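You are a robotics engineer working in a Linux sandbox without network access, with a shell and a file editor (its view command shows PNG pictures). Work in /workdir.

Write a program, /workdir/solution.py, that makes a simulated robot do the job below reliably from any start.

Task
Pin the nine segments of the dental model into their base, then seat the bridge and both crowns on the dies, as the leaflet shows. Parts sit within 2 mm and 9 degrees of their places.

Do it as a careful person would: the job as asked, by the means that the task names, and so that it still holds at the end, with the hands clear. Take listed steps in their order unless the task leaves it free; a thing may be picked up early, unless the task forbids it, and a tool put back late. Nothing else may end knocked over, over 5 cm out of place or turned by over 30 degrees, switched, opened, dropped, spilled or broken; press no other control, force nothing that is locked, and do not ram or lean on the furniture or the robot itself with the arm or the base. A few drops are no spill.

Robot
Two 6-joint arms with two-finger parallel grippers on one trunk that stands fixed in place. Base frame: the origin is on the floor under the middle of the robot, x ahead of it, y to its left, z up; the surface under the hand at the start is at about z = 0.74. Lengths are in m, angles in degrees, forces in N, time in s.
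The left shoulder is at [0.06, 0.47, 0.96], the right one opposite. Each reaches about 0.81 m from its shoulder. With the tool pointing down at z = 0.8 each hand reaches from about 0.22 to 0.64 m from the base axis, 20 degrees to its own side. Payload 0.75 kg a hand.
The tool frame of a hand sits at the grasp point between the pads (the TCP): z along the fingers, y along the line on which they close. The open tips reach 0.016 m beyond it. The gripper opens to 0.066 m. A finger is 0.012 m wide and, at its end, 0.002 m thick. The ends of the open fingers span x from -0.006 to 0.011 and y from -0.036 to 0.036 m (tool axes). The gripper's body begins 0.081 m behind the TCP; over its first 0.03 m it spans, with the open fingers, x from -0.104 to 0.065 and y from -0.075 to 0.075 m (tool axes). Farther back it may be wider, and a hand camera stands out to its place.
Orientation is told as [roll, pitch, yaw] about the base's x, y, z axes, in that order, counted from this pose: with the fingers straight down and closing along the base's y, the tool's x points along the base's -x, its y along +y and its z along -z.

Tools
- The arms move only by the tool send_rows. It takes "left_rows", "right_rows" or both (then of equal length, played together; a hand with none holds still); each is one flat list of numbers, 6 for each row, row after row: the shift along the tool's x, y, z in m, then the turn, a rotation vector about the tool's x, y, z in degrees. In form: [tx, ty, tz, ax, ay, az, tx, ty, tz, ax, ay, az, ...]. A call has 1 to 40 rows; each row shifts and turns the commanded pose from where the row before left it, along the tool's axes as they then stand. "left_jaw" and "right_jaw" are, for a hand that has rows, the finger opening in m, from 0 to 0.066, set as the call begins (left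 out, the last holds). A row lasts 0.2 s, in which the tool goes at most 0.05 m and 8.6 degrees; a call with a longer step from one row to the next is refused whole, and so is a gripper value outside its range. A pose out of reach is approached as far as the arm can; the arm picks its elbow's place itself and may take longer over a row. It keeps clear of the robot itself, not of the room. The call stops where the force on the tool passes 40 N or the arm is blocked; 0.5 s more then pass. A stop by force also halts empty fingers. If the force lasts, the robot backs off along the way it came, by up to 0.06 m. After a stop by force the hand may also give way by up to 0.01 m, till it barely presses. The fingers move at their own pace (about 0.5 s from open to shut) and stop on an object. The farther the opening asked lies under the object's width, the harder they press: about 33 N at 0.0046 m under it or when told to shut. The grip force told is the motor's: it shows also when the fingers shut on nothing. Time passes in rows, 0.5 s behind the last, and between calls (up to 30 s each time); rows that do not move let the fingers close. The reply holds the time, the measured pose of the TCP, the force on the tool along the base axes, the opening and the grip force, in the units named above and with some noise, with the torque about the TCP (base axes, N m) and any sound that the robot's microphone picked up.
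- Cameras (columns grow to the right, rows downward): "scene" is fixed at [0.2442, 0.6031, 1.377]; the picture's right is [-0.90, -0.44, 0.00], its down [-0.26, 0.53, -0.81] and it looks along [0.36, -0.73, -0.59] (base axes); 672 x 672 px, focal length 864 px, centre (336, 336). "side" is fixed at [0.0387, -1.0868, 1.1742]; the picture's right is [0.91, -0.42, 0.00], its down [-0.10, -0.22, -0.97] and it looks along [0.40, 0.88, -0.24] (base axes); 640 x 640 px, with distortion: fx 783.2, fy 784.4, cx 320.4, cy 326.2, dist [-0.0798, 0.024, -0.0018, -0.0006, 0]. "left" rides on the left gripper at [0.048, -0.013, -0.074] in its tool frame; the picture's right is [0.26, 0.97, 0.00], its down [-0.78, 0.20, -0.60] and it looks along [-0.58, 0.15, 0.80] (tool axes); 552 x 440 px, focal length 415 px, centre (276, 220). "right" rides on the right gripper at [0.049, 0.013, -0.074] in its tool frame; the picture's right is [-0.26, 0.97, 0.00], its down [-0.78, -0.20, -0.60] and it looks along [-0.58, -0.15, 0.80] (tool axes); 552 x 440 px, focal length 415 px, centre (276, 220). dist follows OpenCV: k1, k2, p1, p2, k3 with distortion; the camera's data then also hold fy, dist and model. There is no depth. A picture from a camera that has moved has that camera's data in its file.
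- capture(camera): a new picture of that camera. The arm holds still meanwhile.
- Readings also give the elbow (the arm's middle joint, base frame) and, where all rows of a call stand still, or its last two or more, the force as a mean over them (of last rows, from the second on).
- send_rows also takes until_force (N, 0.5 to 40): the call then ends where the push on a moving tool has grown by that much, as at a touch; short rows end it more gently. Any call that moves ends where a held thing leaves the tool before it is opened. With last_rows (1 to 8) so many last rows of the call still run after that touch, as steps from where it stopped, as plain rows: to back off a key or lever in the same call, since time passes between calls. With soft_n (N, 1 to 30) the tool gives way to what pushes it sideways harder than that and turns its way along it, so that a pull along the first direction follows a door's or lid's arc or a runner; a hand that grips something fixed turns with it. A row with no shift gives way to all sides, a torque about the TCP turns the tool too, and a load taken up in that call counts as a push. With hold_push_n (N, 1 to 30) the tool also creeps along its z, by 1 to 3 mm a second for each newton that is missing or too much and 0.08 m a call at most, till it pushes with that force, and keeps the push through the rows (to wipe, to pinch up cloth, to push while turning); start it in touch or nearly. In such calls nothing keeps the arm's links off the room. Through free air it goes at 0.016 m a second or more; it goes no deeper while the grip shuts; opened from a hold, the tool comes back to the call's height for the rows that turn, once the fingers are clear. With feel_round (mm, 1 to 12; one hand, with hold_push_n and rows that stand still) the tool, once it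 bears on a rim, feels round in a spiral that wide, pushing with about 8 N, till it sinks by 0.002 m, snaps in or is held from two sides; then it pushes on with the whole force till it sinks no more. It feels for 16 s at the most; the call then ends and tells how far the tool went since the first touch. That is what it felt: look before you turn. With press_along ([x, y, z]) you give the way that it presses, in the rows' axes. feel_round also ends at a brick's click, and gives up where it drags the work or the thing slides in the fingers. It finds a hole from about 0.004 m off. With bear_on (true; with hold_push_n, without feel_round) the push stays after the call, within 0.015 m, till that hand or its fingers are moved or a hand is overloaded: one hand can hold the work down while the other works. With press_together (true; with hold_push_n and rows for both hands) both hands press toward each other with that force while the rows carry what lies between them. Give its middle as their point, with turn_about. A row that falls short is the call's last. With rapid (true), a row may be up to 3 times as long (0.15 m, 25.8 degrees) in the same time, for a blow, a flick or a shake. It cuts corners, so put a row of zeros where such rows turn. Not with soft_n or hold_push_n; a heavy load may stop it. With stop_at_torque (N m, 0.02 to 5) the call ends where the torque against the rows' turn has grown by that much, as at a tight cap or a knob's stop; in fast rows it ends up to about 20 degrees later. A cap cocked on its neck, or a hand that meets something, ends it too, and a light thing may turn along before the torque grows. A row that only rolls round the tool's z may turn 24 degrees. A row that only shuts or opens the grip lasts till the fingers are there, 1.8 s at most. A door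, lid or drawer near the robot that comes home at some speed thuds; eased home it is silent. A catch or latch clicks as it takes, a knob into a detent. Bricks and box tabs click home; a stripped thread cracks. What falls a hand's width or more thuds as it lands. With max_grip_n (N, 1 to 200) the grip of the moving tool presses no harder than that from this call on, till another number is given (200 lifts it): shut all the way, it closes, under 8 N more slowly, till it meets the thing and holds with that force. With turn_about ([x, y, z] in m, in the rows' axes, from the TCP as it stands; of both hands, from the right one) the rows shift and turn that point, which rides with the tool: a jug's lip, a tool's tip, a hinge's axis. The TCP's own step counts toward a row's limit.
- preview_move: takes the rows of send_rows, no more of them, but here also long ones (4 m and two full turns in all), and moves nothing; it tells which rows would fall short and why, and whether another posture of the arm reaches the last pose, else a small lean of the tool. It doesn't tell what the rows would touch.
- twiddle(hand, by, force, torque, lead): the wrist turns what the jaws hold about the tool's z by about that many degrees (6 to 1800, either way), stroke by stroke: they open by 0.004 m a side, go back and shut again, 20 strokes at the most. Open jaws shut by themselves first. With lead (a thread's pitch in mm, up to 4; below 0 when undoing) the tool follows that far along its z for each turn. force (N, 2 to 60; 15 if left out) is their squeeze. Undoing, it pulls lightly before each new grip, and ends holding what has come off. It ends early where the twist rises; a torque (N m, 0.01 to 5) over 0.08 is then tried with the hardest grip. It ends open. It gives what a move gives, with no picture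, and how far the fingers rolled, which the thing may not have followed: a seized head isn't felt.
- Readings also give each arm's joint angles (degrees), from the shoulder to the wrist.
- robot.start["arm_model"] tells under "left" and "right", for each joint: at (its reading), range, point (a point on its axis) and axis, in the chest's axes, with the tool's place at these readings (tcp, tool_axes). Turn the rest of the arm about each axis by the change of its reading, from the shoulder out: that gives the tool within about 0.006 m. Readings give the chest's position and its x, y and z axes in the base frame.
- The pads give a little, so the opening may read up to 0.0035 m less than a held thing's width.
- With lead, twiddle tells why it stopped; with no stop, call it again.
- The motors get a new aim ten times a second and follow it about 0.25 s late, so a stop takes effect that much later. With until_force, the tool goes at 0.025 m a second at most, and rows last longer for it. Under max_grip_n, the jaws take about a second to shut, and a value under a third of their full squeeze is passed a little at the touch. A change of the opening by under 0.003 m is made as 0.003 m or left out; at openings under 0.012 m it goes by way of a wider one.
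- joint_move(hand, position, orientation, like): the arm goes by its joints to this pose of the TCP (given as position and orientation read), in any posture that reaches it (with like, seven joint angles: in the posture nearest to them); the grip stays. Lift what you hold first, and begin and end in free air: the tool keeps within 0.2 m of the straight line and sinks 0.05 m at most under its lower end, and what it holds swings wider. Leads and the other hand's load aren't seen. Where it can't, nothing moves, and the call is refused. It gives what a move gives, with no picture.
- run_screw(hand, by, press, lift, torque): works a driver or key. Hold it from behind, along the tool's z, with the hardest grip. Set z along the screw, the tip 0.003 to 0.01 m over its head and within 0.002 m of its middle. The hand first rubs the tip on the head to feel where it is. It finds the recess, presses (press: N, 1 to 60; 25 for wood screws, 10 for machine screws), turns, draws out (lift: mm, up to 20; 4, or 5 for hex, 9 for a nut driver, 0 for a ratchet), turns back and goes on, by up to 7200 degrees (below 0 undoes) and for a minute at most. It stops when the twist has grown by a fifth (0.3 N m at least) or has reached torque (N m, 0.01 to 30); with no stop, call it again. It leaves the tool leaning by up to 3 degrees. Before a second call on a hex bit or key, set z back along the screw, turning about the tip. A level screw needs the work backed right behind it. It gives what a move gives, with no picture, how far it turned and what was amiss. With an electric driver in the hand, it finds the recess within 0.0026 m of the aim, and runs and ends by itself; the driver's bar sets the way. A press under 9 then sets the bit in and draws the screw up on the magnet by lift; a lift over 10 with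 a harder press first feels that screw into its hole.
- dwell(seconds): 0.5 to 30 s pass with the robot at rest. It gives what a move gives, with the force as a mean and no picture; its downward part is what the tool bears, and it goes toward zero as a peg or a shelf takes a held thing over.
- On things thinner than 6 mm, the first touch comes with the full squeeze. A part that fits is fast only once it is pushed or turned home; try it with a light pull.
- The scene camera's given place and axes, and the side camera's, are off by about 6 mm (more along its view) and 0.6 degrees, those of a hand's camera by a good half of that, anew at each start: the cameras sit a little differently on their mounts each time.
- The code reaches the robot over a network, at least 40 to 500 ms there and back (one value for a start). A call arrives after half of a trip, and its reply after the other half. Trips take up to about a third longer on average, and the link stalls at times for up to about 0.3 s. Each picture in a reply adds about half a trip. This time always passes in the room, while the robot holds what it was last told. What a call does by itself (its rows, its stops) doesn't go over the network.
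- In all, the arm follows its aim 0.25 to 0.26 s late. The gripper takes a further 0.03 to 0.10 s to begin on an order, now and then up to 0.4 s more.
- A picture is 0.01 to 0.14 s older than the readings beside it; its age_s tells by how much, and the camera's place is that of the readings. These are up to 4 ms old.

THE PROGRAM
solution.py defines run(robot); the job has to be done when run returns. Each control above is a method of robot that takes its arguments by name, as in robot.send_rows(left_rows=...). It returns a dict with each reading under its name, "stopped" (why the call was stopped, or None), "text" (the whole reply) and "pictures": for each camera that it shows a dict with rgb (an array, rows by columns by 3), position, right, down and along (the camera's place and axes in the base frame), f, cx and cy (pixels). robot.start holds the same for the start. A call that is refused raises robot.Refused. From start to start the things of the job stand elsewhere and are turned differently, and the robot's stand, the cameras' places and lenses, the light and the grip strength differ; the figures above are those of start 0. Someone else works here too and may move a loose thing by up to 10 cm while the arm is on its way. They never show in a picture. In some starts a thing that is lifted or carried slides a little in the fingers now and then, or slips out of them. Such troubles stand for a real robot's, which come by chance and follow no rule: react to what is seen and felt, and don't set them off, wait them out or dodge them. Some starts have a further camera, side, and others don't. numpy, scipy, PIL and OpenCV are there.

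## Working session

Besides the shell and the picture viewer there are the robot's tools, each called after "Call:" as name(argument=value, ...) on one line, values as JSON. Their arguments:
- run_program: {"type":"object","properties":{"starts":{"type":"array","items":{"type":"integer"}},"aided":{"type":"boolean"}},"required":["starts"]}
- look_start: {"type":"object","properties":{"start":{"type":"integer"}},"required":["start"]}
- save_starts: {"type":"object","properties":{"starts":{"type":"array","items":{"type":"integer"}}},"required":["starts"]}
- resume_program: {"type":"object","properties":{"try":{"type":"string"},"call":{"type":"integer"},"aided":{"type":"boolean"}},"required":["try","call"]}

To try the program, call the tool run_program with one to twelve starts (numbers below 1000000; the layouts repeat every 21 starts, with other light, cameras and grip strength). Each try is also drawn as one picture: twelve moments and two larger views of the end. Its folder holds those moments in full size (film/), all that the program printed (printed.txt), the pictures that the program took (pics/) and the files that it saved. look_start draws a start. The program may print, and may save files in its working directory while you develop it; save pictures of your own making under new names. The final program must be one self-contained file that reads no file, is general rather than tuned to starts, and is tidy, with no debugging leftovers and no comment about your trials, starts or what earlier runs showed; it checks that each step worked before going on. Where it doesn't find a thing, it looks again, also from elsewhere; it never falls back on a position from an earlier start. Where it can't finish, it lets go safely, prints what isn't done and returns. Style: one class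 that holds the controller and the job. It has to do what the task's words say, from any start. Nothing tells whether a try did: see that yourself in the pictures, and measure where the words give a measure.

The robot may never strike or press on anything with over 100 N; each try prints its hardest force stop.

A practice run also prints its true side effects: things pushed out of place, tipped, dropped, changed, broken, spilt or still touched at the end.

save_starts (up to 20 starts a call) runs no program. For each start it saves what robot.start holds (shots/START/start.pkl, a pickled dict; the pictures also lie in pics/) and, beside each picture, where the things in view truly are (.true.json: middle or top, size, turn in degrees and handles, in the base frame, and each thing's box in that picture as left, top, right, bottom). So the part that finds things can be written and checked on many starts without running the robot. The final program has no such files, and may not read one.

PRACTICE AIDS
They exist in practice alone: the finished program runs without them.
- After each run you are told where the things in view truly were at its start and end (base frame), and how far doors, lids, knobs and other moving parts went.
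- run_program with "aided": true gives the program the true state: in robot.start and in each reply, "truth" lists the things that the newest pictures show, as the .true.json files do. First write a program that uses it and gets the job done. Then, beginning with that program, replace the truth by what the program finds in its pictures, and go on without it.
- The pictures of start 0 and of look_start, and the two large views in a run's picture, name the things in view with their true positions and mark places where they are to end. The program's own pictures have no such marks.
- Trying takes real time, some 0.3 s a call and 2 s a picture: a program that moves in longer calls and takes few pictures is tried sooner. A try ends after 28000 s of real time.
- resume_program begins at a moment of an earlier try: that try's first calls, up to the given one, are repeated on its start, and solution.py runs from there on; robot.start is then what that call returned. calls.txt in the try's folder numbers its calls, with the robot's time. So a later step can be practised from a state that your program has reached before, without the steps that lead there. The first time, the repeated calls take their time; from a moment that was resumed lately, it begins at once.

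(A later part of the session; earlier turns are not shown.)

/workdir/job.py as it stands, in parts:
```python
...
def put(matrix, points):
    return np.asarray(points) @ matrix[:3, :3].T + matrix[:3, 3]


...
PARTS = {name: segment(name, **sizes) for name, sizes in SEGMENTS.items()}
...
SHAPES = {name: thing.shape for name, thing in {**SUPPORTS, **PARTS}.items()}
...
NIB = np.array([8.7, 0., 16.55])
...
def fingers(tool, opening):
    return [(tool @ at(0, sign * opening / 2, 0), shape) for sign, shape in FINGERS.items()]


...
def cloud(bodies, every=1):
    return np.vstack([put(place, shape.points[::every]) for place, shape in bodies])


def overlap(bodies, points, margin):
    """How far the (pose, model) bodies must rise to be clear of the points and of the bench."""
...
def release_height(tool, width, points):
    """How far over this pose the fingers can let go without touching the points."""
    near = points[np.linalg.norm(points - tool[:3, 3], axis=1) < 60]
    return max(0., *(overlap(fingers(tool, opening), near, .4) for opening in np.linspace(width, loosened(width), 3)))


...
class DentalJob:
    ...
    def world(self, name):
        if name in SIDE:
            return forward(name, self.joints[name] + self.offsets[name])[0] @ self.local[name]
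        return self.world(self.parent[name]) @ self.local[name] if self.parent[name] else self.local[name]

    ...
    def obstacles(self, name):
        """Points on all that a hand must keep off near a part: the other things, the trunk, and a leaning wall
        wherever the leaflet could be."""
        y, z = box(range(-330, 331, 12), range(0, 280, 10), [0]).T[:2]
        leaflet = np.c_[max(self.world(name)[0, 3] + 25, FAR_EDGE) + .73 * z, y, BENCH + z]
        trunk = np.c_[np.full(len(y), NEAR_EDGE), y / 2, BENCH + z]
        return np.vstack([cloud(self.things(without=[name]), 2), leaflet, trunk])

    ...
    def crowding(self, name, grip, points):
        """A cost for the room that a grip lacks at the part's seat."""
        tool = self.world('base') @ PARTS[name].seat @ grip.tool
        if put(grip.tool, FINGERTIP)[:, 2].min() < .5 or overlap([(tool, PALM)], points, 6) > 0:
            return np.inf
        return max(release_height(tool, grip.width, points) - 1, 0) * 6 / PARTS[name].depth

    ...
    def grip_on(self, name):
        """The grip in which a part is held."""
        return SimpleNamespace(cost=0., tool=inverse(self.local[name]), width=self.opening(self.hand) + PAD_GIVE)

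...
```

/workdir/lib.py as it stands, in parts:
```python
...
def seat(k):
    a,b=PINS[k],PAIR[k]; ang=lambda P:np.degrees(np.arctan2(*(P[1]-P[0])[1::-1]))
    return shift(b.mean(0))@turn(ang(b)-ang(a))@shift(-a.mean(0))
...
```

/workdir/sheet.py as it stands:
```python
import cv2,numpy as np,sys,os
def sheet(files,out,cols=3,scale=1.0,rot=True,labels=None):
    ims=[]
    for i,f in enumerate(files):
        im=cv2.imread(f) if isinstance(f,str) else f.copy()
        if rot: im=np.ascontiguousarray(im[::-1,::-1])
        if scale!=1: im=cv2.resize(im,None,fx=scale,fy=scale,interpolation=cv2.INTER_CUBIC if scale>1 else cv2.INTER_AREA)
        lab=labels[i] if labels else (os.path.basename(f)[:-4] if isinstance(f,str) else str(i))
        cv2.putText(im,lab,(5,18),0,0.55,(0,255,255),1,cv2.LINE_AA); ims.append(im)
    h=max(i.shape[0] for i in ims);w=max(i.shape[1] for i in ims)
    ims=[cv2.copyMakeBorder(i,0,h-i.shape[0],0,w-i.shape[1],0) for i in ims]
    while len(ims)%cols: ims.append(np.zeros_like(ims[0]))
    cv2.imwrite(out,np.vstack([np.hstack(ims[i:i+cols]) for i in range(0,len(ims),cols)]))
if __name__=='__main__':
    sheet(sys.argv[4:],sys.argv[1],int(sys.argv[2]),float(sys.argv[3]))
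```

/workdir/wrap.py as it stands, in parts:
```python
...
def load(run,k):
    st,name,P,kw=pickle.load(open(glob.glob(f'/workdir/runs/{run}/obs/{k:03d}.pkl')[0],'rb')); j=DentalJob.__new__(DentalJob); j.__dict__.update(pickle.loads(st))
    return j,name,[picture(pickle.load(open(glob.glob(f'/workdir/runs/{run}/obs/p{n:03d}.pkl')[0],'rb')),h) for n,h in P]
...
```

```bash
cd /workdir && sed -n 1310,1790p job.py
```

```text
                cost += 4 * np.mean(cast(screens, eye, unit(marks - eye))[0][:, 0] != len(screens) - 1)
                best = min(best, (cost, view), key=lambda option: option[0])
        if best[1] is None:
            raise Trouble(f'there is no place from which to watch the {name}')
        return best[1]

    # --------------------------------------------------------------------------------------------- the work

    def lookout(self, hand, number=0):
        """Poses high over a hand's side of the bench."""
        x, y, azimuth = LOOKOUTS[number]
        return self.looking_at(hand, np.array([x, -SIDE[hand] * y, BENCH]), -SIDE[hand] * azimuth, -5, 420, low=3)

    def find(self, name, hand=None, first=0):
        """Looks for a support from one lookout after another."""
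        hand = hand or SUPPORTS[name].hand
        for number in np.roll(range(4), -first):
            self.travel(hand, self.lookout(hand, number), 66)
            if self.spot(name, self.capture(hand)):
                return
        raise Trouble(f'the {name} is not to be seen')

    def calibrate(self, hand):
        """Finds how a hand's camera sits, from the outline of the fingers."""
        for number, opening in enumerate((30, 44, 20, 36)):
            self.travel(hand, self.lookout(hand, number), opening)
            if self.best_fit(hand, [self.capture(hand)], lambda _: None, range(4), least=.82, enough=1):
                return
        raise Trouble(f'the {hand} camera does not show the fingers')

    def prepare(self):
        """Calibrates the hand cameras on the fingers and the arms on the base, and finds all things."""
        for hand in SIDE:
            self.calibrate(hand)
        self.find('base', first=1)
        for hand in ('right', 'left'):
            for azimuth, tilt, distance in ((35, 5, 260), (70, 25, 170), (20, 22, 170)):
                self.travel(hand, self.looking_at(hand, self.world('base')[:3, 3], -SIDE[hand] * azimuth, tilt, distance), 66)
                self.observe('base', self.capture(hand))
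            for name, support in SUPPORTS.items():
                if name != 'base' and support.hand == hand:
                    self.find(name)

    def sees(self, name):
        """Measures a part, and what it stands on, with the working hand's camera; tells whether it is there."""
        picture, parent = self.capture(self.hand), self.parent[name]
        return (self.follow(parent if parent in SUPPORTS else name, [picture]) > 0 and self.shown([name], [picture]) > .35
                and not (parent == 'base' and any(self.stump_shows(die, picture) for die in PARTS[name].dies)))

    def look_at_part(self, name):
        if not self.sees(name):
            raise Trouble(f'the {name} is not where it was')

    def stands_there(self, name):
        """Takes a near look at a standing part, if possible from where it will be taken; tells whether it is there."""
        if self.parent[name] != 'base':
            self.slacken(self.parent[name], 2.5)
        plan, target = self.plan_grip(name), put(self.world(name), 10 * UP)
        self.hand = plan.hand
        azimuths = [np.degrees(np.arctan2(*(self.world(name) @ plan.grip.tool)[1::-1, 2]))] if plan.grip else []
        tools = [self.looking_at(self.hand, target, azimuth, 12, 190) for azimuth in azimuths + [bearing(self.hand, target)]]
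        self.travel(self.hand, next((tool for tool in tools if self.strain(self.hand, [tool]) < np.inf), tools[-1]), 60)
        return self.sees(name)

    def lies_there(self, name, spot, last):
        """Looks at a spot from two sides and tells whether a part lies near it. Tries all its rests and yaws."""
        hand = self.hand = min(SIDE, key=lambda side: np.linalg.norm(spot - shoulder(side)))
        self.assume_lying(name, at(*spot - 5 * UP) @ rests(name)[0], 30, 30)
        self.travel(hand, self.plan_view(hand, name, self.world(name), (-20, -5)), 66)
        picture = self.capture(hand)
        points, numbers = self.bench_map(spot[:2] - 80, spot[:2] + 80)
        odd = cv2.GaussianBlur(np.nan_to_num(self.oddness(name, picture, points, numbers)).clip(0), (0, 0), 3)
        spot = points.reshape(-1, 3)[np.argmax(odd * (np.linalg.norm(points - spot, axis=2) < 50))]
        places = [at(*spot - 5 * UP, yaw) @ rest for rest in rests(name) for yaw in range(0, 360, 24)]
        merits, places = self.try_places(name, picture, places, 4, 9)
        best = [i for i in np.argsort(-merits) if merits[i] >= np.sort(merits.reshape(-1, 15)[i // 15])[-2]]
        if merits.max() < 0:
            return False
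        self.travel(hand, self.plan_view(hand, name, places[best[0]], (-20, -5), self.world(picture.camera)[:3, 3]), 66)
        picture = self.capture(hand)
        more_merits, places = self.try_places(name, picture, places[best], 3, 3)
        place = places[np.argmax(merits[best] + more_merits)]
        if len(PARTS[name].dies) == 1:
            # A crown looks the same all round. Unless it stands as it last did, it is taken as turned the handiest way.
            turned = [place @ at(0, 0, 0, turn) for turn in range(0, 360, 30)]
            place = (pose(last[:3, :3], place[:3, 3]) if min(place[2, 2], last[2, 2]) > .9
                     else min(turned, key=lambda each: self.plan_grip(name, each).cost))
        self.assume_lying(name, place, 1.5, 2)
        return self.observe(name, picture, least=PARTS[name].least_share + .1) > 0

    def odd_spots(self, name):
        """Looks all over the bench for what may be a lost part. Pictures of parts on the leaflet show at other spots
        from each lookout, so most lookouts have to agree."""
        points, numbers = self.bench_map((NEAR_EDGE, -620), (740, 560))
        views = []
        for hand in SIDE:
            for number in (*range(1, len(LOOKOUTS)), 0):
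                self.travel(hand, self.lookout(hand, number), 66)
                views.append(self.oddness(name, self.capture(hand), points, numbers))
        count = np.isfinite(views).sum(0)
        near = np.min([np.linalg.norm((points - shoulder(hand))[..., :2], axis=2) for hand in SIDE], 0) < ARM_SPAN
        odd = np.where(near & (count > 1), np.take_along_axis(np.sort(views, 0), count[None] // 3, 0)[0], 0)
        for _ in range(4):
            spot = points.reshape(-1, 3)[odd.argmax()]
            print('   odd', spot, odd.max())
            if odd.max() > .02:
                yield spot
            odd[np.linalg.norm(points - spot, axis=2) < 40] = 0

    def locate(self, name):
        """Finds a part and takes a near look at it: where it was last, in its slot, in its seat, or lying about."""
        part, last = PARTS[name], self.world(name)
        if self.stands_there(name) if self.parent[name] else self.lies_there(name, put(last, part.shape.middle), last):
            return
        for support, place in ((part.support, part.slot), ('base', part.seat)):
            self.assume(name, support, place, IN_SLOT)
            if support != 'base':
                self.find(support)
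            if self.stands_there(name):
                return
        if not any(self.lies_there(name, spot, last) for spot in self.odd_spots(name)):
            self.mishaps += 3
            raise Trouble(f'the {name} is nowhere to be seen')

    def turn_support(self, name):
        """Takes a support across its width and slides it to a handier place."""
        hand, start = SUPPORTS[name].hand, self.world(name)
        place, handle = self.plan_turn(name)
        self.travel(hand, raised(start @ handle, 45), 66)
        if not self.follow(name, [self.capture(hand)]):
            raise Trouble(f'the {name} is not where it was')
        start = self.world(name)
        for height in (20, 5, 0):
            self.move(hand, raised(start @ handle, height), learn=True)
        self.turn_joints(hand, np.zeros(6))
        self.shut(hand, FIRM)
        if abs(self.opening(hand) - SUPPORT_WIDTH) < 5:
            self.turned.add(name)
            self.assume(name, None, place, spread((4, 4, .5), (.1, .1, 3)))
            for share in (.25, .5, .75, 1):
                self.move(hand, start @ step(gap(start, place) * share) @ handle)
        self.set_jaws(hand, 66)
        self.lift(hand, 45)

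    def close_on(self, name, grip):
        """Brings the open fingers to a part and shuts them on it."""
        hand, opening, meeting = self.hand, self.open_width(name, grip), self.parent[name] in SIDE
        up = self.world(name)[:3, 2] if meeting else UP

        def over(height):
            return at(*height * up) @ self.world(name) @ grip.tool
        self.travel(hand, over(16), opening, meeting)
        self.look_at_part(name)
        way = self.way_up(hand, over(0), put(over(0), NIB), 7 * up)
        self.stroke(hand, over(4), way)
        self.look_at_part(name)
        extra, allowance = 0., np.zeros(3)
        for _ in range(7):
            for _ in range(5):
                if self.stroke(hand, at(*allowance) @ over(extra), way) < .75:
                    break
            self.turn_joints(hand, np.zeros(6))
            self.look_at_part(name)
            miss = put(self.world(hand), NIB) - put(over(extra), NIB)
            print('   grip miss', miss)
            if np.linalg.norm(miss) < 1.3 and abs(miss @ up) < .7 and abs(miss @ over(0)[:3, 1]) < .9:
                self.shut(hand, GENTLE)
                print('   width', self.opening(hand), grip.width, 0)
                if EMPTY < self.opening(hand) < grip.width + .9:
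                    return
                # Jaws that stay too wide have caught something under the hold.
                extra += .5 * (self.opening(hand) > EMPTY)
                self.set_jaws(hand, opening)
                self.slacken(name, 2)
            allowance = np.clip(allowance - .5 * miss, -1, 1)
        raise Trouble(f'the fingers get no hold on the {name}')

    def take(self, name):
        """Picks a part up that has just been looked at."""
        support = self.parent[name]
        plan = self.plan_grip(name) if support == PARTS[name].support else self.plan_pick(name)
        print('   cost', plan.cost)
        if plan.cost > AWKWARD and support == PARTS[name].support and support not in self.turned:
            self.turn_support(support)
            self.locate(name)
            plan = self.plan_grip(name)
        if plan.grip is None:
            plan = self.plan_pick(name)
        print('   plan', plan.hand, plan.cost, rest_of(name, self.world(name)), plan.grip.width, *[[np.degrees(np.arctan2(T[1, 2], T[0, 2])).round(), np.degrees(np.arccos(-T[2, 2]) * -np.sign(T[2, 0])).round()] for T in (self.world(name) @ plan.grip.tool, self.seat_of(name) @ plan.grip.tool)])
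        self.grasp(name, plan.hand, plan.grip)

    def grasp(self, name, hand, grip):
        """Shuts a hand on a part and lifts it off what carries it; if that is the other hand, it lets go."""
        self.hand, carrier = hand, self.parent[name]
        self.close_on(name, grip)
        self.hand_over(name, hand)
        self.loosen(name, spread(.6, .3))
        self.slacken(name, 3)
        if carrier in SIDE:
            self.set_jaws(carrier, self.opening(carrier) + 12)
            self.move(hand, self.world(name) @ at(0, 0, 25) @ inverse(self.local[name]))
            self.swing(carrier, self.world(carrier) @ at(0, 0, -80))
        else:
            self.lift(hand, 30)
        self.shut(hand, FIRM)
        if self.opening(hand) < EMPTY or not self.follow(name, [self.capture(hand)]):
            raise Trouble(f'the {name} is not in the hand')

    def pass_over(self, name, taker):
        """Holds a part out for the other hand to take."""
        hand, other = self.hand, OTHER[self.hand]
        place = self.plan_meeting(name, {hand: inverse(self.local[name]), other: taker.tool})
        print('   meet', place[:3, 3], [np.degrees(self.joints_for(h, place @ T)).round() for h, T in ((hand, inverse(self.local[name])), (other, taker.tool))])
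        self.travel(other, place @ at(0, 0, 20) @ taker.tool @ at(0, 0, -80), self.open_width(name, taker))
        self.travel(hand, place @ inverse(self.local[name]) @ at(0, 0, -60))
        self.travel(hand, place @ inverse(self.local[name]), meeting=True)
        self.shut(hand, GENTLE)
        if not self.follow(name, [self.capture(other), self.capture(hand)]):
            raise Trouble(f'the {name} is not in the hand')
        self.grasp(name, other, taker)

    def grip_on(self, name):
        """The grip in which a part is held."""
        return SimpleNamespace(cost=0., tool=inverse(self.local[name]), width=self.opening(self.hand) + PAD_GIVE)

    def carry_on(self, name, stuck):
        """Does the best next thing with a held part: sets it, passes it to the other hand, or lays it down."""
        grip, points = self.grip_on(name), self.obstacles(name)
        setting = steepness(grip) + self.reaching(self.hand, grip, self.seat_of(name)) + self.crowding(name, grip, points)
        passing, taker = taker_for(grip, self.takers(name, OTHER[self.hand], points) if setting > AWKWARD else [])
        print('   carry', setting, passing)
        if stuck or min(setting, passing) > 1.5 * HOPELESS:
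            self.lay_down(name)
        elif passing + PASSING < setting:
            self.pass_over(name, taker)
        else:
            self.set_down(name)

    def lay_down(self, name):
        """Lets a held part go just over the bench."""
        hand, plan = self.hand, self.plan_lay(name, [(self.hand, self.grip_on(name))])
        print('   lay', plan.cost, rest_of(name, plan.rest), put(plan.rest, SHAPES[name].middle), np.degrees(np.arccos(-plan.tool[2, 2]) * -np.sign(plan.tool[2, 0])))
        self.travel(hand, raised(plan.tool, 20))
        for height in (8, 0):
            self.move(hand, raised(plan.tool, height), learn=True)
        self.assume_lying(name, plan.rest, 10, 20)
        self.set_jaws(hand, plan.grip.width + 14)
        self.lift(hand, 45)

    def seat_of(self, name):
        """Where a part is to end; crowns follow their dies, which have some play."""
        shifts = [put(self.world(die), stump(die)) - put(self.seat_of(die), stump(die)) for die in PARTS[name].dies]
        return at(*np.mean(shifts or [np.zeros(3)], 0)) @ self.world('base') @ PARTS[name].seat

    def look_at_seat(self, name, degrees):
        """Measures a part and the base with both cameras. Returns the part's twist from its seat."""
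        pictures = [self.capture(hand) for hand in (self.hand, OTHER[self.hand])]
        self.slacken(name, degrees)
        for picture in pictures[::-1]:
            self.observe('base', picture)
        if not self.follow(name, pictures):
            raise Trouble(f'the {name} is not to be seen at its seat')
        twist = gap(self.seat_of(name), self.world(name))
        print('   at seat', twist[:3], np.degrees(twist[3:]))
        return twist

    def away(self, name):
        """The direction in which a part's seat is free."""
        return self.seat_of(name)[:3, 0] * PARTS[name].free_side

    def tool_over_seat(self, name, height, aside=0.):
        """The tool pose that holds a part over its seat, so far away from the segment before it."""
        return at(*(height * UP + aside * self.away(name))) @ self.seat_of(name) @ inverse(self.local[name])

    def feet_errors(self, name):
        """How far a held part's pins or mouths are from the middles of what takes them."""
        return put(self.world(name), PARTS[name].feet) - put(raised(self.seat_of(name), PARTS[name].depth), PARTS[name].feet)

    def slant(self, name):
        """Where a held part goes for each mm that it sinks by the shoulder alone, and that joint's turn for it."""
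        rate = self.rates(self.hand, put(self.world(name), PARTS[name].feet[0]))[:3, 1]
        return rate / -rate[2], -1 / rate[2]

    def aim(self, name, nudge):
        """Strokes down to just over the seat till the part would go in by the shoulder alone; tells whether it would."""
        part, hand = PARTS[name], self.hand
        mouth = put(self.seat_of(name), part.feet.mean(0) + part.depth * UP)
        way = self.way_up(hand, self.tool_over_seat(name, part.depth), mouth, STROKE * (UP + DRIFT * self.away(name)))
        margin, looked = 4., False
        for count in range(24):
            slant = self.slant(name)[0]
            tool = at(*(nudge - slant * (HOVER + .5))) @ self.tool_over_seat(name, part.depth - .5 + margin, .15 + .6 * margin)
            error = self.stroke(hand, tool, way)
            if not margin and (not looked or error > 2):
                self.look_at_seat(name, 2)
                self.order(self.robot.dwell, seconds=.5)
                looked = True
            errors = self.feet_errors(name)
            height = errors[0, 2]
            misses = np.linalg.norm((errors + slant * (height + .5) - nudge - .15 * self.away(name))[:, :2], axis=1)
            print('   aim', margin, (errors + slant * (height + .5) - nudge).ravel()[:2], misses, 'height %.1f' % height)
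            if not margin and height < 3 and misses[0] < .4 + .01 * count and misses.max() < .6 + .01 * count:
                return True
            margin = min(error, 4) * (error > 1.5)
        return False

    def enter(self, name):
        """Lowers an aimed part by the shoulder alone, a path that is known exactly; tells whether it went in."""
        for _ in range(3):
            height = self.feet_errors(name)[0, 2]
            self.turn_joints(self.hand, np.eye(6)[1] * self.slant(name)[1] * (height + 2.5))
            now = self.feet_errors(name)[0, 2]
            print('   enter', self.feet_errors(name).ravel())
            if now < -1.3 or height - now < .3 and now < .2:
                break
        self.look_at_seat(name, 2)
        return self.feet_errors(name)[0, 2] < -1

    def sink(self, name):
        """Lowers an entered part as far as the fingers have room; tells whether it is deep enough to be let go."""
        part, hand = PARTS[name], self.hand
        room = release_height(self.tool_over_seat(name, 0), self.opening(hand) + PAD_GIVE, cloud(self.things(), 2))
        lowest = np.clip(room, .3 * part.depth, .5 * part.depth)
        print('   room', room)
        for _ in range(3):
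            twist = gap(self.seat_of(name), self.world(name))
            if twist[2] < lowest + 1:
                break
            held = put(self.world(hand), NIB)
            shift = put(self.tool_over_seat(name, lowest), NIB) - held
            rates = self.rates(hand, held)[:3, 1:3]
            self.turn_joints(hand, np.r_[0, np.linalg.lstsq(rates, shift, rcond=None)[0], 0, 0, 0])
            if twist[2] - self.look_at_seat(name, 2)[2] < .4:
                break
        twist = gap(self.seat_of(name), self.world(name))
        return twist[2] < .68 * part.depth and np.degrees(np.linalg.norm(twist[3:])) < 10

    def watch(self, name, tool):
        """Brings the free hand to where it sees a part's seat while the other works there."""
        eye = put(tool, self.local[self.hand + ' camera'][:3, 3])
        view = self.plan_view(OTHER[self.hand], name, raised(self.seat_of(name), 2), (5, 18, 30), eye, tool)
        self.travel(OTHER[self.hand], view, 66)

    def set_down(self, name):
        """Puts a held part into its seat and lets it go."""
        part, hand = PARTS[name], self.hand
        self.watch(name, self.tool_over_seat(name, 2))
        self.travel(hand, self.tool_over_seat(name, part.depth + 22, 5))
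        for attempt in range(8):
            self.look_at_seat(name, 3)
            nudge = .4 * (attempt > 1) * np.array([np.cos(2.4 * attempt), np.sin(2.4 * attempt), 0])
            if self.aim(name, nudge) and self.enter(name) and self.sink(name):
                break
            height = gap(self.seat_of(name), self.world(name))[2]
            if height < part.depth - 2:
                self.move(hand, raised(self.world(hand), part.depth + 2 - height))
            self.move(hand, at(*(18 * UP + 4 * self.away(name))) @ self.world(hand))
        else:
            raise Trouble(f'the {name} does not go in')
        print('   free', gap(self.seat_of(name), self.world(name))[2])
        self.hand_over(name, 'base')
        self.set_jaws(hand, loosened(self.opening(hand) + PAD_GIVE))
        self.lift(hand, 30)
        self.set_jaws(hand, 40)

    def is_seated(self, name):
        """Has the watching hand look where a part that was let go over its seat has come to rest."""
        part, last = PARTS[name], self.local[name]
        pictures = [self.capture(OTHER[self.hand])]
        self.assume(name, 'base', part.seat, spread(3, 5))
        self.observe('base', *pictures)
        guesses = [(part.seat, spread((.4, .4, .6), 1.5)), (last, spread((1, 1, 3), 4 * part.give)),
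                   (last, spread(3, 12 * part.give))]
        limits = dict(least=.25, enough=.6, handicap=.25) if part.dies else dict(handicap=.07)
        if (not self.best_fit(name, pictures, lambda guess: self.assume(name, 'base', *guess), guesses, **limits)
                or any(self.stump_shows(die, *pictures) for die in part.dies)):
            raise Trouble(f'the {name} is not to be seen at its seat')
        twist = gap(self.seat_of(name), self.world(name))
        print('   SEATED', name, twist[:3], np.degrees(twist[3:]))
        return np.linalg.norm(twist[:3]) < 1.6 and np.degrees(np.linalg.norm(twist[3:])) < 7.5

    def press(self, name):
        """Pushes a part that stands proud home with the shut fingers."""
        hand, corners = self.hand, PARTS[name].shape.points
        top = corners[corners[:, 2] > corners[:, 2].max() - 1.5]
        top = top[np.linalg.norm(top - top.mean(0), axis=1).argmin()] if np.ptp(top[:, 0]) > 12 else top.mean(0)
        touch, home = (pose(aimed(bearing(hand, place[:3, 3]), 35), put(place, top)) @ at(*-NIB)
                       for place in (self.world(name), self.seat_of(name)))
        self.watch(name, home)
        self.travel(hand, raised(touch, 15), 0)
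        for tool in (raised(touch, 9), raised(touch, 4), raised(home, -2)):
            self.move(hand, tool)
        self.lift(hand, 35)
        self.set_jaws(hand, 40)

    def gets_home(self, name):
        """Tells whether a part at its seat is home, if need be after a push."""
        if self.is_seated(name):
            return True
        if np.hypot(*gap(self.seat_of(name), self.world(name))[:2]) > 2.5:
            return False
        self.press(name)
        return self.is_seated(name)

    def recover(self, name):
        """Gets the hands clear after a step that did not work, and finds out whether one still holds the part."""
        part, holder = PARTS[name], self.parent[name]
        if holder in SIDE and self.opening(holder) < EMPTY:
            self.assume(name, part.support, part.slot, IN_SLOT)
        meeting = np.linalg.norm((self.world('left') - self.world('right'))[:3, 3]) < MEETING
        for hand in sorted(SIDE, key=self.held_by) if meeting else [self.hand]:
            if not self.held_by(hand):
                self.set_jaws(hand, min(loosened(self.opening(hand) + PAD_GIVE), 66))
            if meeting:
                self.swing(hand, self.world(hand) @ at(0, 0, -45))
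            elif self.lowest(hand, self.world(hand)) < CRUISE - 5:
                self.lift(hand, 30)
        if self.parent[name] in SIDE:
            self.hand = holder
            self.slacken(name, 10)
            self.follow(name, [self.capture(holder)])

    def fit(self, name):
        """Brings a part into its seat, going on from wherever a step that did not work has left it."""
        self.mishaps, upsets = 0, 0
        for _ in range(16):
            try:
                if upsets:
                    self.recover(name)
                if self.parent[name] not in SIDE:
                    self.locate(name)
                    if self.parent[name] == 'base':
                        self.watch(name, self.world(self.hand))
                        if self.gets_home(name):
                            return
                    upsets = 0
                    self.take(name)
                self.carry_on(name, stuck=upsets > 2)
                if self.parent[name] == 'base' and self.gets_home(name):
                    return
                upsets = 0
            except Trouble as trouble:
                print(f'Trying again: {trouble}.')
                self.mishaps, upsets = self.mishaps + 1, upsets + 1
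                if self.mishaps > 8:
                    break
        raise Trouble(f'the {name} could not be fitted')

    def withdraw(self, hand):
        """Lays down what a hand still holds, and takes the hand clear."""
        self.hand = hand
        for name in self.held_by(hand):
            if self.opening(hand) > EMPTY:
                self.lay_down(name)
        self.travel(hand, self.lookout(hand), 66)

    def run(self):
        try:
            self.prepare()
            for name in PARTS:
                self.fit(name)
                self.assume(name, 'base', PARTS[name].seat, IN_SEAT)
                self.done.add(name)
        except Trouble as trouble:
            print(f'Giving up: {trouble}.')
        for hand in SIDE:
            try:
                self.withdraw(hand)
            except Trouble as trouble:
                print(f'The {hand} hand is not clear: {trouble}.')
        missing = [name for name in PARTS if name not in self.done]
        print('Not done: ' + ', '.join(missing) + '.' if missing else 'All twelve parts are seated.')


def run(robot):
    DentalJob(robot).run()
```

```bash
cd /workdir && cat wrap.py && cat solution.py && cat tmp/wrapper.py && cat v.py && cat f.sh && cat sm.py
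```

```text
"""dev wrapper: logs, dumps of every observe, checkpoints"""
import traceback,shutil
from dv import *
class Proxy:
    def __init__(s,robot): s.r=robot; s.n=0; s.start=robot.start; s.Refused=robot.Refused; s.log=[]; s.seen={a:(np.array(b['centre'])*1e3,b['yaw']) for a,b in truth(robot.start.get('truth') or []).items()}; s.now=None
    def __getattr__(s,k):
        def call(**kw):
            s.n+=1; r=getattr(s.r,k)(**kw); s.log.append((s.n,k,kw,{a:b for a,b in r.items() if a not in('pictures',)}))
            odd={a:b for a,b in r.items() if b and not(a in('text','t','pictures','truth') or a.startswith(('left','right','chest')))}
            for a,b in truth(r.get('truth') or []).items():
                c=np.array(b['centre'])*1e3; o=s.seen.get(a); s.seen[a]=c,b['yaw']
                if o is not None and a!=s.now and (np.linalg.norm(c-o[0])>3.5 or abs((b['yaw']-o[1]+180)%360-180)>5): print('  ## moved',s.n,a,o,'->',c,b['yaw'],b.get('tilt'))
            if odd: print('  !!',s.n,k,str(odd)[:200])
            if r.get('heard')=='crash': raise RuntimeError('Error: crash heard')
            return r
        return call
def state(j): return pickle.dumps({k:({a:b for a,b in v.items() if a not in('pictures','arm_model','truth')} if k=='reply' else v) for k,v in j.__dict__.items() if k!='robot'})
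class Dev(DentalJob):
    quiet=False
    def capture(s,hand):
        p=super().capture(hand); p.n=s.robot.n; p.all_marks=[]; os.makedirs('obs',exist_ok=True)
        pickle.dump(dict(rgb=p.image.astype(np.uint8),f=p.focal,cx=p.centre[0]+.5,cy=p.centre[1]+.5),open('obs/p%03d.pkl'%p.n,'wb')); return p
    def try_places(s,name,p,places,*a):
        pickle.dump((state(s),name,[(p.n,p.hand)],(places,a)),open('obs/t%03d.pkl'%p.n,'wb')); s.quiet=True; t=time.process_time(); m,F=super().try_places(name,p,places,*a); s.quiet=False
        i=np.argsort(-m)[:4]; print('   tried c%d'%p.n,len(places),'%.0fs'%(time.process_time()-t),[(rest_of(name,F[k]),round(m[k],1)) for k in i],put(F[i[0]],SHAPES[name].middle).round(),'true',s.robot.seen.get(name)); return m,F
    def odd_spots(s,name): print('  ## searching',name,s.robot.n); yield from super().odd_spots(name)
    def lay_down(s,name): print('  ## laying',name,s.robot.n); super().lay_down(name)
    def shown(s,names,P):
        if s.quiet: return super().shown(names,P)
        tot=0
        for p in P:
            o=s.outline(p,names); tot+=o.weights.sum()
            if len(o.points) and getattr(s,'inside',0): p.all_marks.append((o,*find_edges(p,o.pixels,o.normals,o.tints,2))); np.save('obs/c%03d.npy'%p.n,np.median(o.pixels,0))
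        r=super().shown(names,P); s.share=r,tot
        if not getattr(s,'inside',0): print('   shown',names[0].split()[0],'%.2f/%d'%s.share)
        return r
    def move(s,hand,tool,learn=False):
        super().move(hand,tool,learn); e=put(s.world(hand),NIB)-put(tool,NIB); print('    m%d'%s.robot.n,hand[0],e.round(1),'%.1f'%np.degrees(np.linalg.norm(gap(tool,s.world(hand))[3:])))
    def observe(s,name,*P,**kw):
        if s.quiet: return super().observe(name,*P,**kw)
        os.makedirs('obs',exist_ok=True); s.k=getattr(s,'k',0)+1; st=state(s); t=time.process_time()
        cam=P[0].camera; A=inverse(s.world(cam))@s.world(name); s.inside=1; r=super().observe(name,*P,**kw); s.inside=0; e=gap(A,inverse(s.world(cam))@s.world(name))
        pickle.dump((st,name,[(p.n,p.hand) for p in P],kw),open('obs/%03d.pkl'%s.k,'wb'))
        for p in P:
            p.all_marks=p.all_marks[-2:]; cv2.imwrite('obs/d%03d.jpg'%p.n,draw(p),[1,85])
        print('  o%d c%s %s %s%.2f/%d'%(s.k,'+'.join(str(p.n)+p.hand[0] for p in P),name.split()[0],'' if r else 'FAIL ',*s.share),e[:3].round(1),np.degrees(e[3:]).round(1),'%.1fs'%(time.process_time()-t),file=s.out,flush=True)
        return r
    def checkpoint(s,tag):
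        open('ck_%s.pkl'%tag,'wb').write(state(s)); print('==',tag,'call',s.robot.n,'t',s.reply['t'])
    def fit(s,name,*a,**kw):
        s.checkpoint(name.split()[0]); s.robot.now=name; return super().fit(name,*a,**kw)
    def turn_support(s,name): print('  ## turning',name,s.robot.n); super().turn_support(name)
    def press(s,name): print('  ## pressing',name,s.robot.n); super().press(name)
    def command_joints(s,hand,joints):
        super().command_joints(hand,joints)
        if 'leaflet' in s.robot.seen:
            c,yaw=s.robot.seen['leaflet']; P=put(inverse(at(c[0],c[1],740,yaw)),cloud(whole_hand(s.world(hand),s.opening(hand)),5))
            d=np.maximum((P[:,2]*193-(P[:,1]+96.5)*265)/328,np.abs(P[:,0])-210).min()
            if d<min(12,getattr(s,'least',99)-2): s.least=d; print('  ## leaflet %.0f at'%d,s.robot.n,hand)
    @property
    def out(s): return sys.stdout
def go(robot,cls=Dev,resume=None,main=None):
    R=Proxy(robot); shutil.copy('/workdir/job.py','job_used.py')
    if resume:
        j=cls.__new__(cls); j.__dict__.update(pickle.load(open(resume[0],'rb'))); j.robot=R; R.n=resume[1]
    else: j=cls(R)
    real=sys.stdout; sys.stdout=open('full.txt','w',1)
    try: (main or cls.run)(j)
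    except Exception: traceback.print_exc(file=sys.stdout)
    sys.stdout=real; pickle.dump(R.log,open('calls.pkl','wb')); open('ck_end.pkl','wb').write(state(j))
    print(open('full.txt').readlines()[-1][-120:].strip(),'cpu %.0f'%time.process_time())
def load(run,k):
    st,name,P,kw=pickle.load(open(glob.glob(f'/workdir/runs/{run}/obs/{k:03d}.pkl')[0],'rb')); j=DentalJob.__new__(DentalJob); j.__dict__.update(pickle.loads(st))
    return j,name,[picture(pickle.load(open(glob.glob(f'/workdir/runs/{run}/obs/p{n:03d}.pkl')[0],'rb')),h) for n,h in P]
def go_on(robot,run,tag='end',count=1,cls=Dev,before=None):
    """resume at a checkpoint of a run and fit the next parts"""
    d=f'/workdir/runs/{run}'
    n=int(open(d+'/calls.txt').readlines()[-1].split()[0]) if tag=='end' else int([l for l in open(d+'/full.txt') if l.startswith('== '+tag+' ')][0].split()[3])
    def main(j):
        j.__dict__.setdefault('hand','right'); j.__dict__.setdefault('mishaps',0); j.__dict__.setdefault('turned',set()); j.k=0
        if before: before(j)
        for name in [p for p in PARTS if p not in j.done][:count]:
            j.fit(name); j.assume(name,'base',PARTS[name].seat,IN_SEAT); j.done.add(name)
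        print('resumed parts done')
    go(robot,cls,(f'{d}/ck_{tag}.pkl',n),main)
class Dropper(Dev):
    """drops each part once at a random spot"""
    chance,hunt=1.,.15
    def fit(s,name):
        s.rng=np.random.default_rng(int(s.reply['t']*10)); s.todrop=s.rng.random()<s.chance
        try: super().fit(name)
        except Trouble as t: print('## FAILED',t); raise
    def pass_over(s,name,tk): print('  ## passing',name,s.robot.n); super().pass_over(name,tk)
    def carry_on(s,name,stuck):
        if not s.todrop: return super().carry_on(name,stuck)
        s.todrop=False; h=s.hand; P=s.obstacles(name)
        while 1:
            p=np.r_[s.rng.uniform(280,560),SIDE[h]*s.rng.uniform(-60,450),BENCH+s.rng.uniform(25,50)]
            T=pose(aimed(s.rng.uniform(0,360),s.rng.uniform(-15,70)),p)
            if np.linalg.norm((P-p)[:,:2],axis=1).min()>45 and s.strain(h,[T,raised(T,60)])<3 and s.has_room(T,40,P): break
        s.travel(h,T); s.set_jaws(h,s.opening(h)+20); s.lift(h,50); s.travel(h,s.looking_at(h,p*[1,1,0]+BENCH*UP,bearing(h,p),-5,330),66); s.capture(h)
        c=s.robot.seen[name][0]; print('  ## dropped',s.robot.n,p.round(),c)
        if s.rng.random()<s.hunt or c[2]>760: s.assume(name,PARTS[name].support,PARTS[name].slot,IN_SLOT)
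        else: s.assume_lying(name,at(c[0]+s.rng.normal()*6,c[1]+s.rng.normal()*6,BENCH)@rests(name)[0],10,30)
        s.checkpoint('lost'+name.split()[0])
import sys; sys.path.insert(0,'/workdir')
from wrap import *
def run(robot): go(robot,Dropper)
import sys; sys.path.insert(0,'/workdir')
from wrap import *
def run(robot): go(robot)
"""v.py run scale half n1 n2 ... : crops of observed pictures round their marks (r prefix = raw)"""
import sys,glob,pickle,cv2,numpy as np
from sheet import sheet
run,sc,half=sys.argv[1],float(sys.argv[2]),int(sys.argv[3]); d=glob.glob(f'/workdir/runs/{run}')[0]; ims=[]; cols=4
A=[a for a in sys.argv[4:] if not a.startswith('c')]; cols=int(([a[1:] for a in sys.argv[4:] if a.startswith('c')] or [4])[0])
for a in A:
    n=int(a.lstrip('r')); raw=cv2.resize(pickle.load(open(f'{d}/obs/p{n:03d}.pkl','rb'))['rgb'][...,::-1],None,fx=2,fy=2,interpolation=cv2.INTER_CUBIC); im=cv2.imread(f'{d}/obs/d{n:03d}.jpg')
    if im is None: im=raw
    try: c=np.load(f'{d}/obs/c{n:03d}.npy')*2
    except Exception: c=np.array([552,290])
    x,y=np.clip(c.astype(int),2*half,[1104-2*half,880-2*half]); ims.append((raw if a[0]=='r' else im)[y-2*half:y+2*half,x-2*half:x+2*half])
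sheet(ims,'/workdir/tmp/a.png',cols,sc/2,labels=A)
#!/bin/bash
# f.sh run_dir [from] [count]: log without moves and observes
grep -v "^    m[0-9]\|^  o[0-9]\|^  File\|^    [a-z~^]\|^  *[~^]\|   shown" runs/$1/full.txt | sed -E 's/np.(float|int)64//g; s/([0-9]\.[0-9][0-9])[0-9]+/\1/g; s/ +/ /g' | cut -c1-190 | tail -n +${2:-1} | head -n ${3:-70}
"""sm.py runs: one line per part"""
import sys,glob,re
ALL='-a' in sys.argv
for run in sys.argv[1:]:
  for d in sorted(glob.glob(f'runs/{run}*')):
    T=open(d+'/full.txt').read(); print(d[5:],*[l for l in T.split('== ')[0].split('\n') if 'FAIL' in l or '##' in l or '!!' in l or 'Giving' in l])
    short=[]
    for blk in T.split('== ')[1:]:
        L=blk.split('\n'); out=L[0].split()[0]+'@'+L[0].split()[2]; n=0
        for l in L[1:]:
            s=l.split()
            if not s: continue
            f=[float(x) for x in re.findall(r'-?\d+\.\d*(?:e-?\d+)?',l)]
            if s[0]=='width': out+=' w%.1f/%.1f'%tuple(f[:2])
            elif s[0]=='grip': out+=' g'
            elif s[0]=='aim': n+=1; last=f
            elif s[0]=='enter':
                if n: out+=' | a%d(%.1f,%.1f)'%(n,last[1],last[2]); n=0
                out+=' e%.1f'%f[2]
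            elif s[0]=='at': seat=f
            elif s[0]=='room': out+=' IN(%.1f,%.1f) r%.1f'%(seat[0],seat[1],f[0])
            elif s[0]=='free': out+=' rel%.1f'%f[0]
            elif s[0]=='SEATED': out+=' S[%.1f %.1f %.1f|%.0f %.0f %.0f]'%tuple(f[:6])
            elif s[0]=='!!' or s[0]=='##' or 'Trouble:' in l or s[0] in('Trying','Giving') or 'Error' in l: out+=' <'+l.strip()[:110]+'>'
        tries=out.count('|')-out.count('S['); odd='<' in out or tries>2 or out.count(' g')>3 or out.count(' w')!=1 or out.count('S[')!=1
        if odd or ALL: print('  ',out+(' a%d..'%n if n else ''))
        else: short.append('%s%d/%d'%(L[0][:2],out.count(' g'),tries))
    print('   ok:',*short)
```

```bash
cd /workdir
ls runs | tail -8; grep -n "bare" runs/053_start28/full.txt | head -40; ls runs/053_start28
```

```text
049_start28
049_start29
050_start28
050_start29
051_start29
052_start29
053_start28
053_start29
624:== bare call 1109 t 1610.8
626:   shown bare 0.99/58
630:   shown bare 0.94/105
634:   shown bare 0.90/86
640:   shown bare 0.81/79
645:  o211 c1143r bare 0.96/132 [0.3 0.9 0.2] [-0.6  1.5 -1.3] 0.2s
649:== lostbare call 1168 t 1682.5
652:  o212 c1178r bare 0.79/91 [-0.2 -0.2  0.3] [-0.   0.1 -0.6] 0.2s
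655:  o213 c1187r bare 0.94/97 [ 0.5 -2.  -1.1] [-0.4  0.5 -2. ] 0.2s
656:   shown bare 0.94/97
659:  o214 c1190r bare 0.90/87 [ 0.1 -0.3 -0.3] [-0.1 -0.1 -0.1] 0.2s
660:   shown bare 0.90/87
663:  o215 c1196r bare 0.93/84 [ 0.2  0.  -0.3] [-0.1  0.   0. ] 0.2s
664:   shown bare 0.93/84
669:  o216 c1201r bare 0.98/56 [-1.   0.6 -0.1] [0.4 0.1 0.4] 0.2s
673:  o219 c1216r+1217l bare 0.80/90 [-0.2 -0.2  1.2] [-1.  -0.3  0. ] 0.3s
674:  o220 c1216r+1217l bare 0.77/90 [-0.2 -0.3  0.9] [-1.6 -0.1  0.1] 0.3s
675:  o221 c1216r+1217l bare 0.89/89 [-0.5 -0.4  2.1] [-1.2 -0.6  0.2] 0.3s
687:  o224 c1228r+1229l bare 0.88/76 [ 0.1  0.  -0.4] [-0.  -0.2 -0.1] 0.3s
693:  o227 c1232r+1233l bare 0.85/86 [ 0.1  0.1 -0.1] [ 0.5 -0.   0.2] 0.3s
698:  o230 c1236r+1237l bare 0.92/89 [-0.1 -0.   0.1] [-0.2  0.4  0.1] 0.3s
707:  o233 c1245r+1246l bare 0.78/88 [ 0.1  0.  -0. ] [-0.2 -0.4  0.3] 0.3s
708:  o234 c1245r+1246l bare 0.77/88 [ 0.1  0.  -0.1] [-0.3 -0.4  0.3] 0.3s
709:  o235 c1245r+1246l bare 0.72/59 [-1.4 -0.3  0.2] [-1.7  6.2  0.3] 0.4s
722:  o238 c1258r+1259l bare 0.85/74 [ 0.   0.  -0.1] [ 0.6 -0.1  0.4] 0.3s
727:  o241 c1262r+1263l bare 0.89/89 [-0.1 -0.1  0.2] [-0.4  0.3 -0.4] 0.3s
736:  o244 c1270r+1271l bare 0.86/66 [ 0.  0. -0.] [ 0.5 -0.1  0.6] 0.3s
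746:  o247 c1277r+1278l bare 0.80/87 [ 0.1  0.  -0.2] [-0.3 -0.2 -0.4] 0.3s
751:  o250 c1281r+1282l bare 0.88/89 [-0.1 -0.   0.1] [-0.1  0.3 -0.2] 0.3s
760:  o253 c1290r+1291l bare 0.74/91 [ 0.  -0.2 -0. ] [-0.7 -0.1 -0. ] 0.4s
761:  o254 c1290r+1291l bare 0.75/90 [ 0.  -0.4 -0. ] [-1.8 -0.2 -0.3] 0.4s
762:  o255 c1290r+1291l bare 0.71/89 [ 0.1 -0.5 -0.2] [-3.  -0.1 -0.6] 0.4s
772:  o258 c1299r+1300l bare 0.81/88 [ 0.1 -0.1 -0.1] [-0.  -0.7 -0. ] 0.3s
777:  o261 c1303r+1304l bare 0.90/89 [-0.2  0.   0.1] [-0.3  1.   0. ] 0.3s
786:  o264 c1312r+1313l bare 0.85/78 [ 0.   0.1 -0. ] [ 0.4 -0.1  0.1] 0.4s
796:  o267 c1321r+1322l bare 0.83/68 [ 0.   0.  -0.1] [-0.  0.  1.] 0.3s
801:  o270 c1325r+1326l bare 0.91/90 [0.  0.  0.1] [ 0.2 -0.1 -0.8] 0.3s
810:  o273 c1334r+1335l bare 0.81/89 [ 0.  -0.  -0.1] [ 0.1 -0.1  0.1] 0.3s
823:  o276 c1347r+1348l bare 0.84/84 [ 0.   0.  -0.2] [-0.   0.1  0.1] 0.3s
828:  o279 c1351r+1352l bare 0.88/89 [-0.   0.   0.1] [ 0.   0.3 -0. ] 0.3s
calls.pkl
calls.txt
ck_bare.pkl
ck_canine.pkl
ck_end.pkl
ck_front.pkl
ck_lostbare.pkl
ck_lostcanine.pkl
ck_lostfront.pkl
ck_lostpremolar.pkl
ck_lostpurple.pkl
ck_premolar.pkl
ck_purple.pkl
film
film.png
full.txt
job_used.py
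obs
pics
printed.txt
solution.py
```

```bash
cd /workdir && python v.py 053_start28 3 45 r1143 r1216 r1217 r1228 r1229 r1232 r1233 r1236 r1237 r1245 r1246 1246 && sed -n 649,712p runs/053_start28/full.txt | cut -c1-170
```

```text
== lostbare call 1168 t 1682.5
   tried c1172 75 14s [(np.int64(0), np.float64(32.0)), (np.int64(1), np.float64(29.3)), (np.int64(0), np.float64(27.1)), (np.int64(0), np.float64(26.8))] [427. -85. 744.
   tried c1178 10 2s [(np.int64(0), np.float64(26.3)), (np.int64(0), np.float64(25.8)), (np.int64(1), np.float64(24.3)), (np.int64(1), np.float64(23.2))] [425. -85. 744.]
  o212 c1178r bare 0.79/91 [-0.2 -0.2  0.3] [-0.   0.1 -0.6] 0.2s
   cost 9.134791613927302
   plan right 9.134791613927302 0 13.53260118419184 [np.float64(10.0), np.float64(48.0)] [np.float64(-17.0), np.float64(-42.0)]
  o213 c1187r bare 0.94/97 [ 0.5 -2.  -1.1] [-0.4  0.5 -2. ] 0.2s
   shown bare 0.94/97
    m1188 r [ 1.4 -0.1  0.4] 0.5
    m1189 r [ 1.6 -0.3  0.2] 0.2
  o214 c1190r bare 0.90/87 [ 0.1 -0.3 -0.3] [-0.1 -0.1 -0.1] 0.2s
   shown bare 0.90/87
    m1192 r [ 1.1 -0.1  1.1] 0.6
    m1194 r [-0.3  0.2 -0.2] 0.1
  o215 c1196r bare 0.93/84 [ 0.2  0.  -0.3] [-0.1  0.   0. ] 0.2s
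   shown bare 0.93/84
   grip miss [-0.61 -0.1  -0.21]
   width 13.2 13.53260118419184 0
    m1198 r [-1.   0.5 -0.4] 0.4
    m1199 r [-0.2 -1.4  0.8] 0.3
  o216 c1201r bare 0.98/56 [-1.   0.6 -0.1] [0.4 0.1 0.4] 0.2s
   carry 8.094999722823768 54003.575829948735
  o217 c1217l base 0.86/378 [ 2.1  0.6 -0.6] [-0.3  0.2 -0.1] 0.4s
  o218 c1216r base 0.84/292 [1.5 1.7 1.4] [ 0.4 -0.6  0.3] 0.4s
  o219 c1216r+1217l bare 0.80/90 [-0.2 -0.2  1.2] [-1.  -0.3  0. ] 0.3s
  o220 c1216r+1217l bare 0.77/90 [-0.2 -0.3  0.9] [-1.6 -0.1  0.1] 0.3s
  o221 c1216r+1217l bare 0.89/89 [-0.5 -0.4  2.1] [-1.2 -0.6  0.2] 0.3s
   at seat [ 2.39 -2.87 31.43] [-1.73 -0.29 -0.08]
    m1218 r [-0.2 -0.5 -1.9] 0.3
    m1219 r [-1.6 -0.1 -2.8] 0.5
   aim 4.0 [ 0.48 -1.15] [1.15 1.17] height 2.6
    m1221 r [ 1.2 -1.6  3.8] 0.6
    m1223 r [0.3 0.2 1.2] 0.6
   aim 3.276479553690927 [ 1.72 -1.63] [2.24 2.18] height 5.8
    m1225 r [-1.   0.4  0.2] 0.2
    m1227 r [ 0.3 -0.2 -0.4] 0.3
  o222 c1229l base 0.87/341 [ 0.1  0.2 -0.4] [-0.   0.1  0. ] 0.4s
  o223 c1228r base 0.82/310 [0.7 0.4 0.4] [ 0.3 -0.4  0.1] 0.4s
  o224 c1228r+1229l bare 0.88/76 [ 0.1  0.  -0.4] [-0.  -0.2 -0.1] 0.3s
   at seat [ 0.29 -0.14 10.85] [-0.44 -0.16  0.11]
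   aim 0.0 [ 0.01 -0.2 ] [0.2 0.2] height -1.0
   enter [-0.08 -0.41 -1.08 -0.1  -0.38 -1.16]
  o225 c1233l base 0.89/334 [ 0.1 -0.  -0. ] [-0.  0.  0.] 0.4s
  o226 c1232r base 0.87/318 [-0.2 -0.1 -0.5] [ 0. -0.  0.] 0.4s
  o227 c1232r+1233l bare 0.85/86 [ 0.1  0.1 -0.1] [ 0.5 -0.   0.2] 0.3s
   at seat [ 0.56 -0.01 10.67] [-0.14 -0.29  0.43]
    m1235 r [0.2 0.2 0.2] 0.1
  o228 c1237l base 0.90/377 [ 0.1 -0.   0.1] [-0.1  0.   0. ] 0.4s
  o229 c1236r base 0.89/286 [-0.   0.   0.4] [ 0.1 -0.   0.1] 0.4s
  o230 c1236r+1237l bare 0.92/89 [-0.1 -0.   0.1] [-0.2  0.4  0.1] 0.3s
   at seat [ 4.75  0.09 28.72] [-0.41  0.12  0.35]
    m1239 r [-0.2 -0.6 -0.9] 0.4
    m1240 r [ 0.5 -0.4  0.6] 0.2
   aim 4.0 [ 2.1  -2.19] [2.9 2.9] height 6.0
    m1242 r [-0.2 -0.4 -1. ] 0.2
    m1244 r [0.3 0.1 0.5] 0.2
  o231 c1246l base 0.90/344 [-0.1  0.  -0. ] [-0.  0. -0.] 0.4s
  o232 c1245r base 0.83/319 [ 0.4  0.  -0.3] [ 0.2 -0.1  0. ] 0.4s
  o233 c1245r+1246l bare 0.78/88 [ 0.1  0.  -0. ] [-0.2 -0.4  0.3] 0.3s
  o234 c1245r+1246l bare 0.77/88 [ 0.1  0.  -0.1] [-0.3 -0.4  0.3] 0.3s
  o235 c1245r+1246l bare 0.72/59 [-1.4 -0.3  0.2] [-1.7  6.2  0.3] 0.4s
   at seat [ 0.19  0.67 13.21] [-0.28 -0.62  0.15]
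   aim 0.0 [-0.68  0.21] [0.86 0.91] height 0.8
    m1249 r [ 0.4 -0.3  0.1] 0.4
```

View /workdir/tmp/a.png

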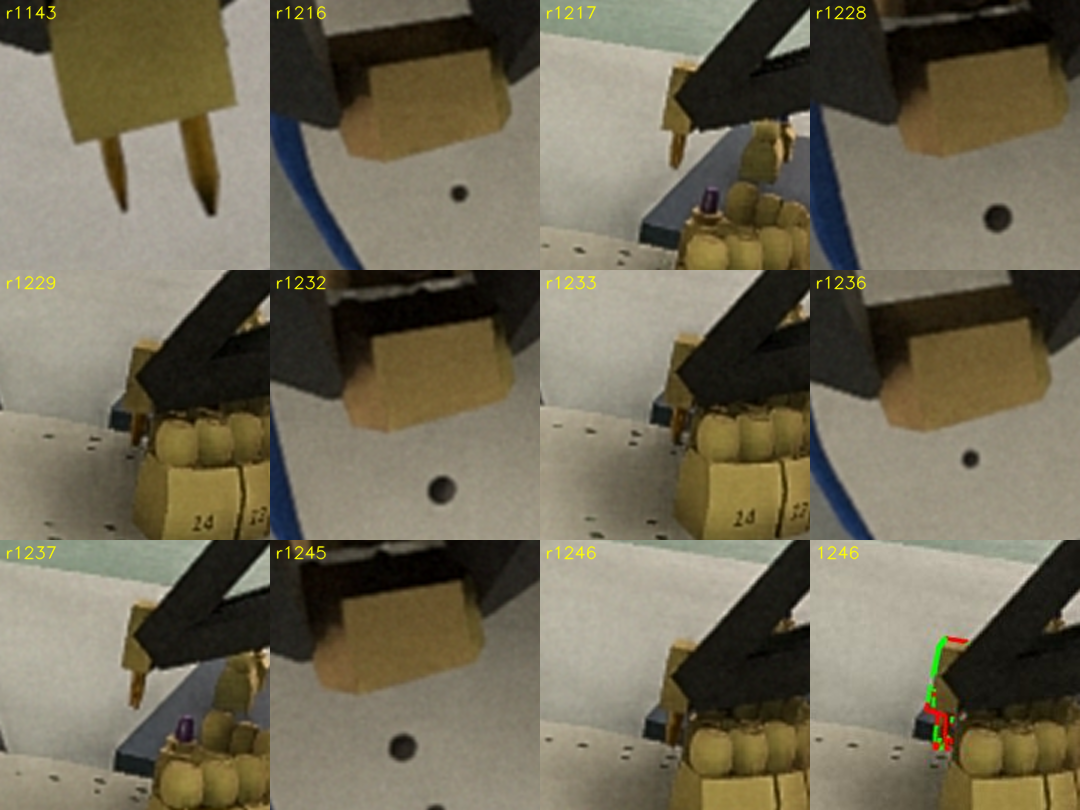

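```bash
cd /workdir && cat > t9.py <<'EOF'
from wrap import *
import sys
for run,k in (('053_start28',227),):
    j,name,P=load(run,k)
    g=j.grip_on(name); pts=j.obstacles(name)
    tool=j.world('base')@PARTS[name].seat@g.tool
    print(name,g.width,'release',release_height(tool,g.width,pts),'closed',overlap(fingers(tool,g.width),pts,.0),'nib',put(g.tool,NIB), j.crowding(name,g,pts))
    for n in j.done:
        print(n,overlap(fingers(tool,g.width),cloud([(j.world(n),SHAPES[n])]),0))
EOF
python t9.py; grep -n "plan\|carry\|room\|cost" runs/053_start29/full.txt | sed -E 's/np.(float|int)64//g; s/([0-9]\.[0-9][0-9])[0-9]+/\1/g' | tail -22
```

```text
bare ridge segment 14.4 release 12.638070810676423 closed 12.180378865639256 nib [2.15 0.22 6.74] inf
canine segment -22.86622786744834
purple die 7.071529992937493
premolar segment -45.06199524473948
front teeth segment 12.185925341253434
1065:   room 11.13
1077:   carry 8.01 54004.64
1164:   room 12.10
1333:   carry 8.64 54004.45
1565:   carry inf 54006.40
1575:   cost 10.34
1576:   plan right 10.34 0 13.53 [(111.0), (48.0)] [(-17.0), (-42.0)]
1592:   carry 7.90 54005.01
1623:   room 10.93
1656:   room 11.20
1830:   carry 8.36 54005.16
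1856:   room 11.79
2053:   carry 8.88 54004.55
2274:   carry 9.14 54005.22
2284:   cost 10.86
2285:   plan right 10.86 0 13.53 [(-51.0), (45.0)] [(-17.0), (-42.0)]
2308:   carry 7.86 54005.61
2342:   room 10.77
2376:   room 10.71
2412:   room 10.67
2569:   carry 8.73 54004.98
2803:   carry 10.80 54005.93
```

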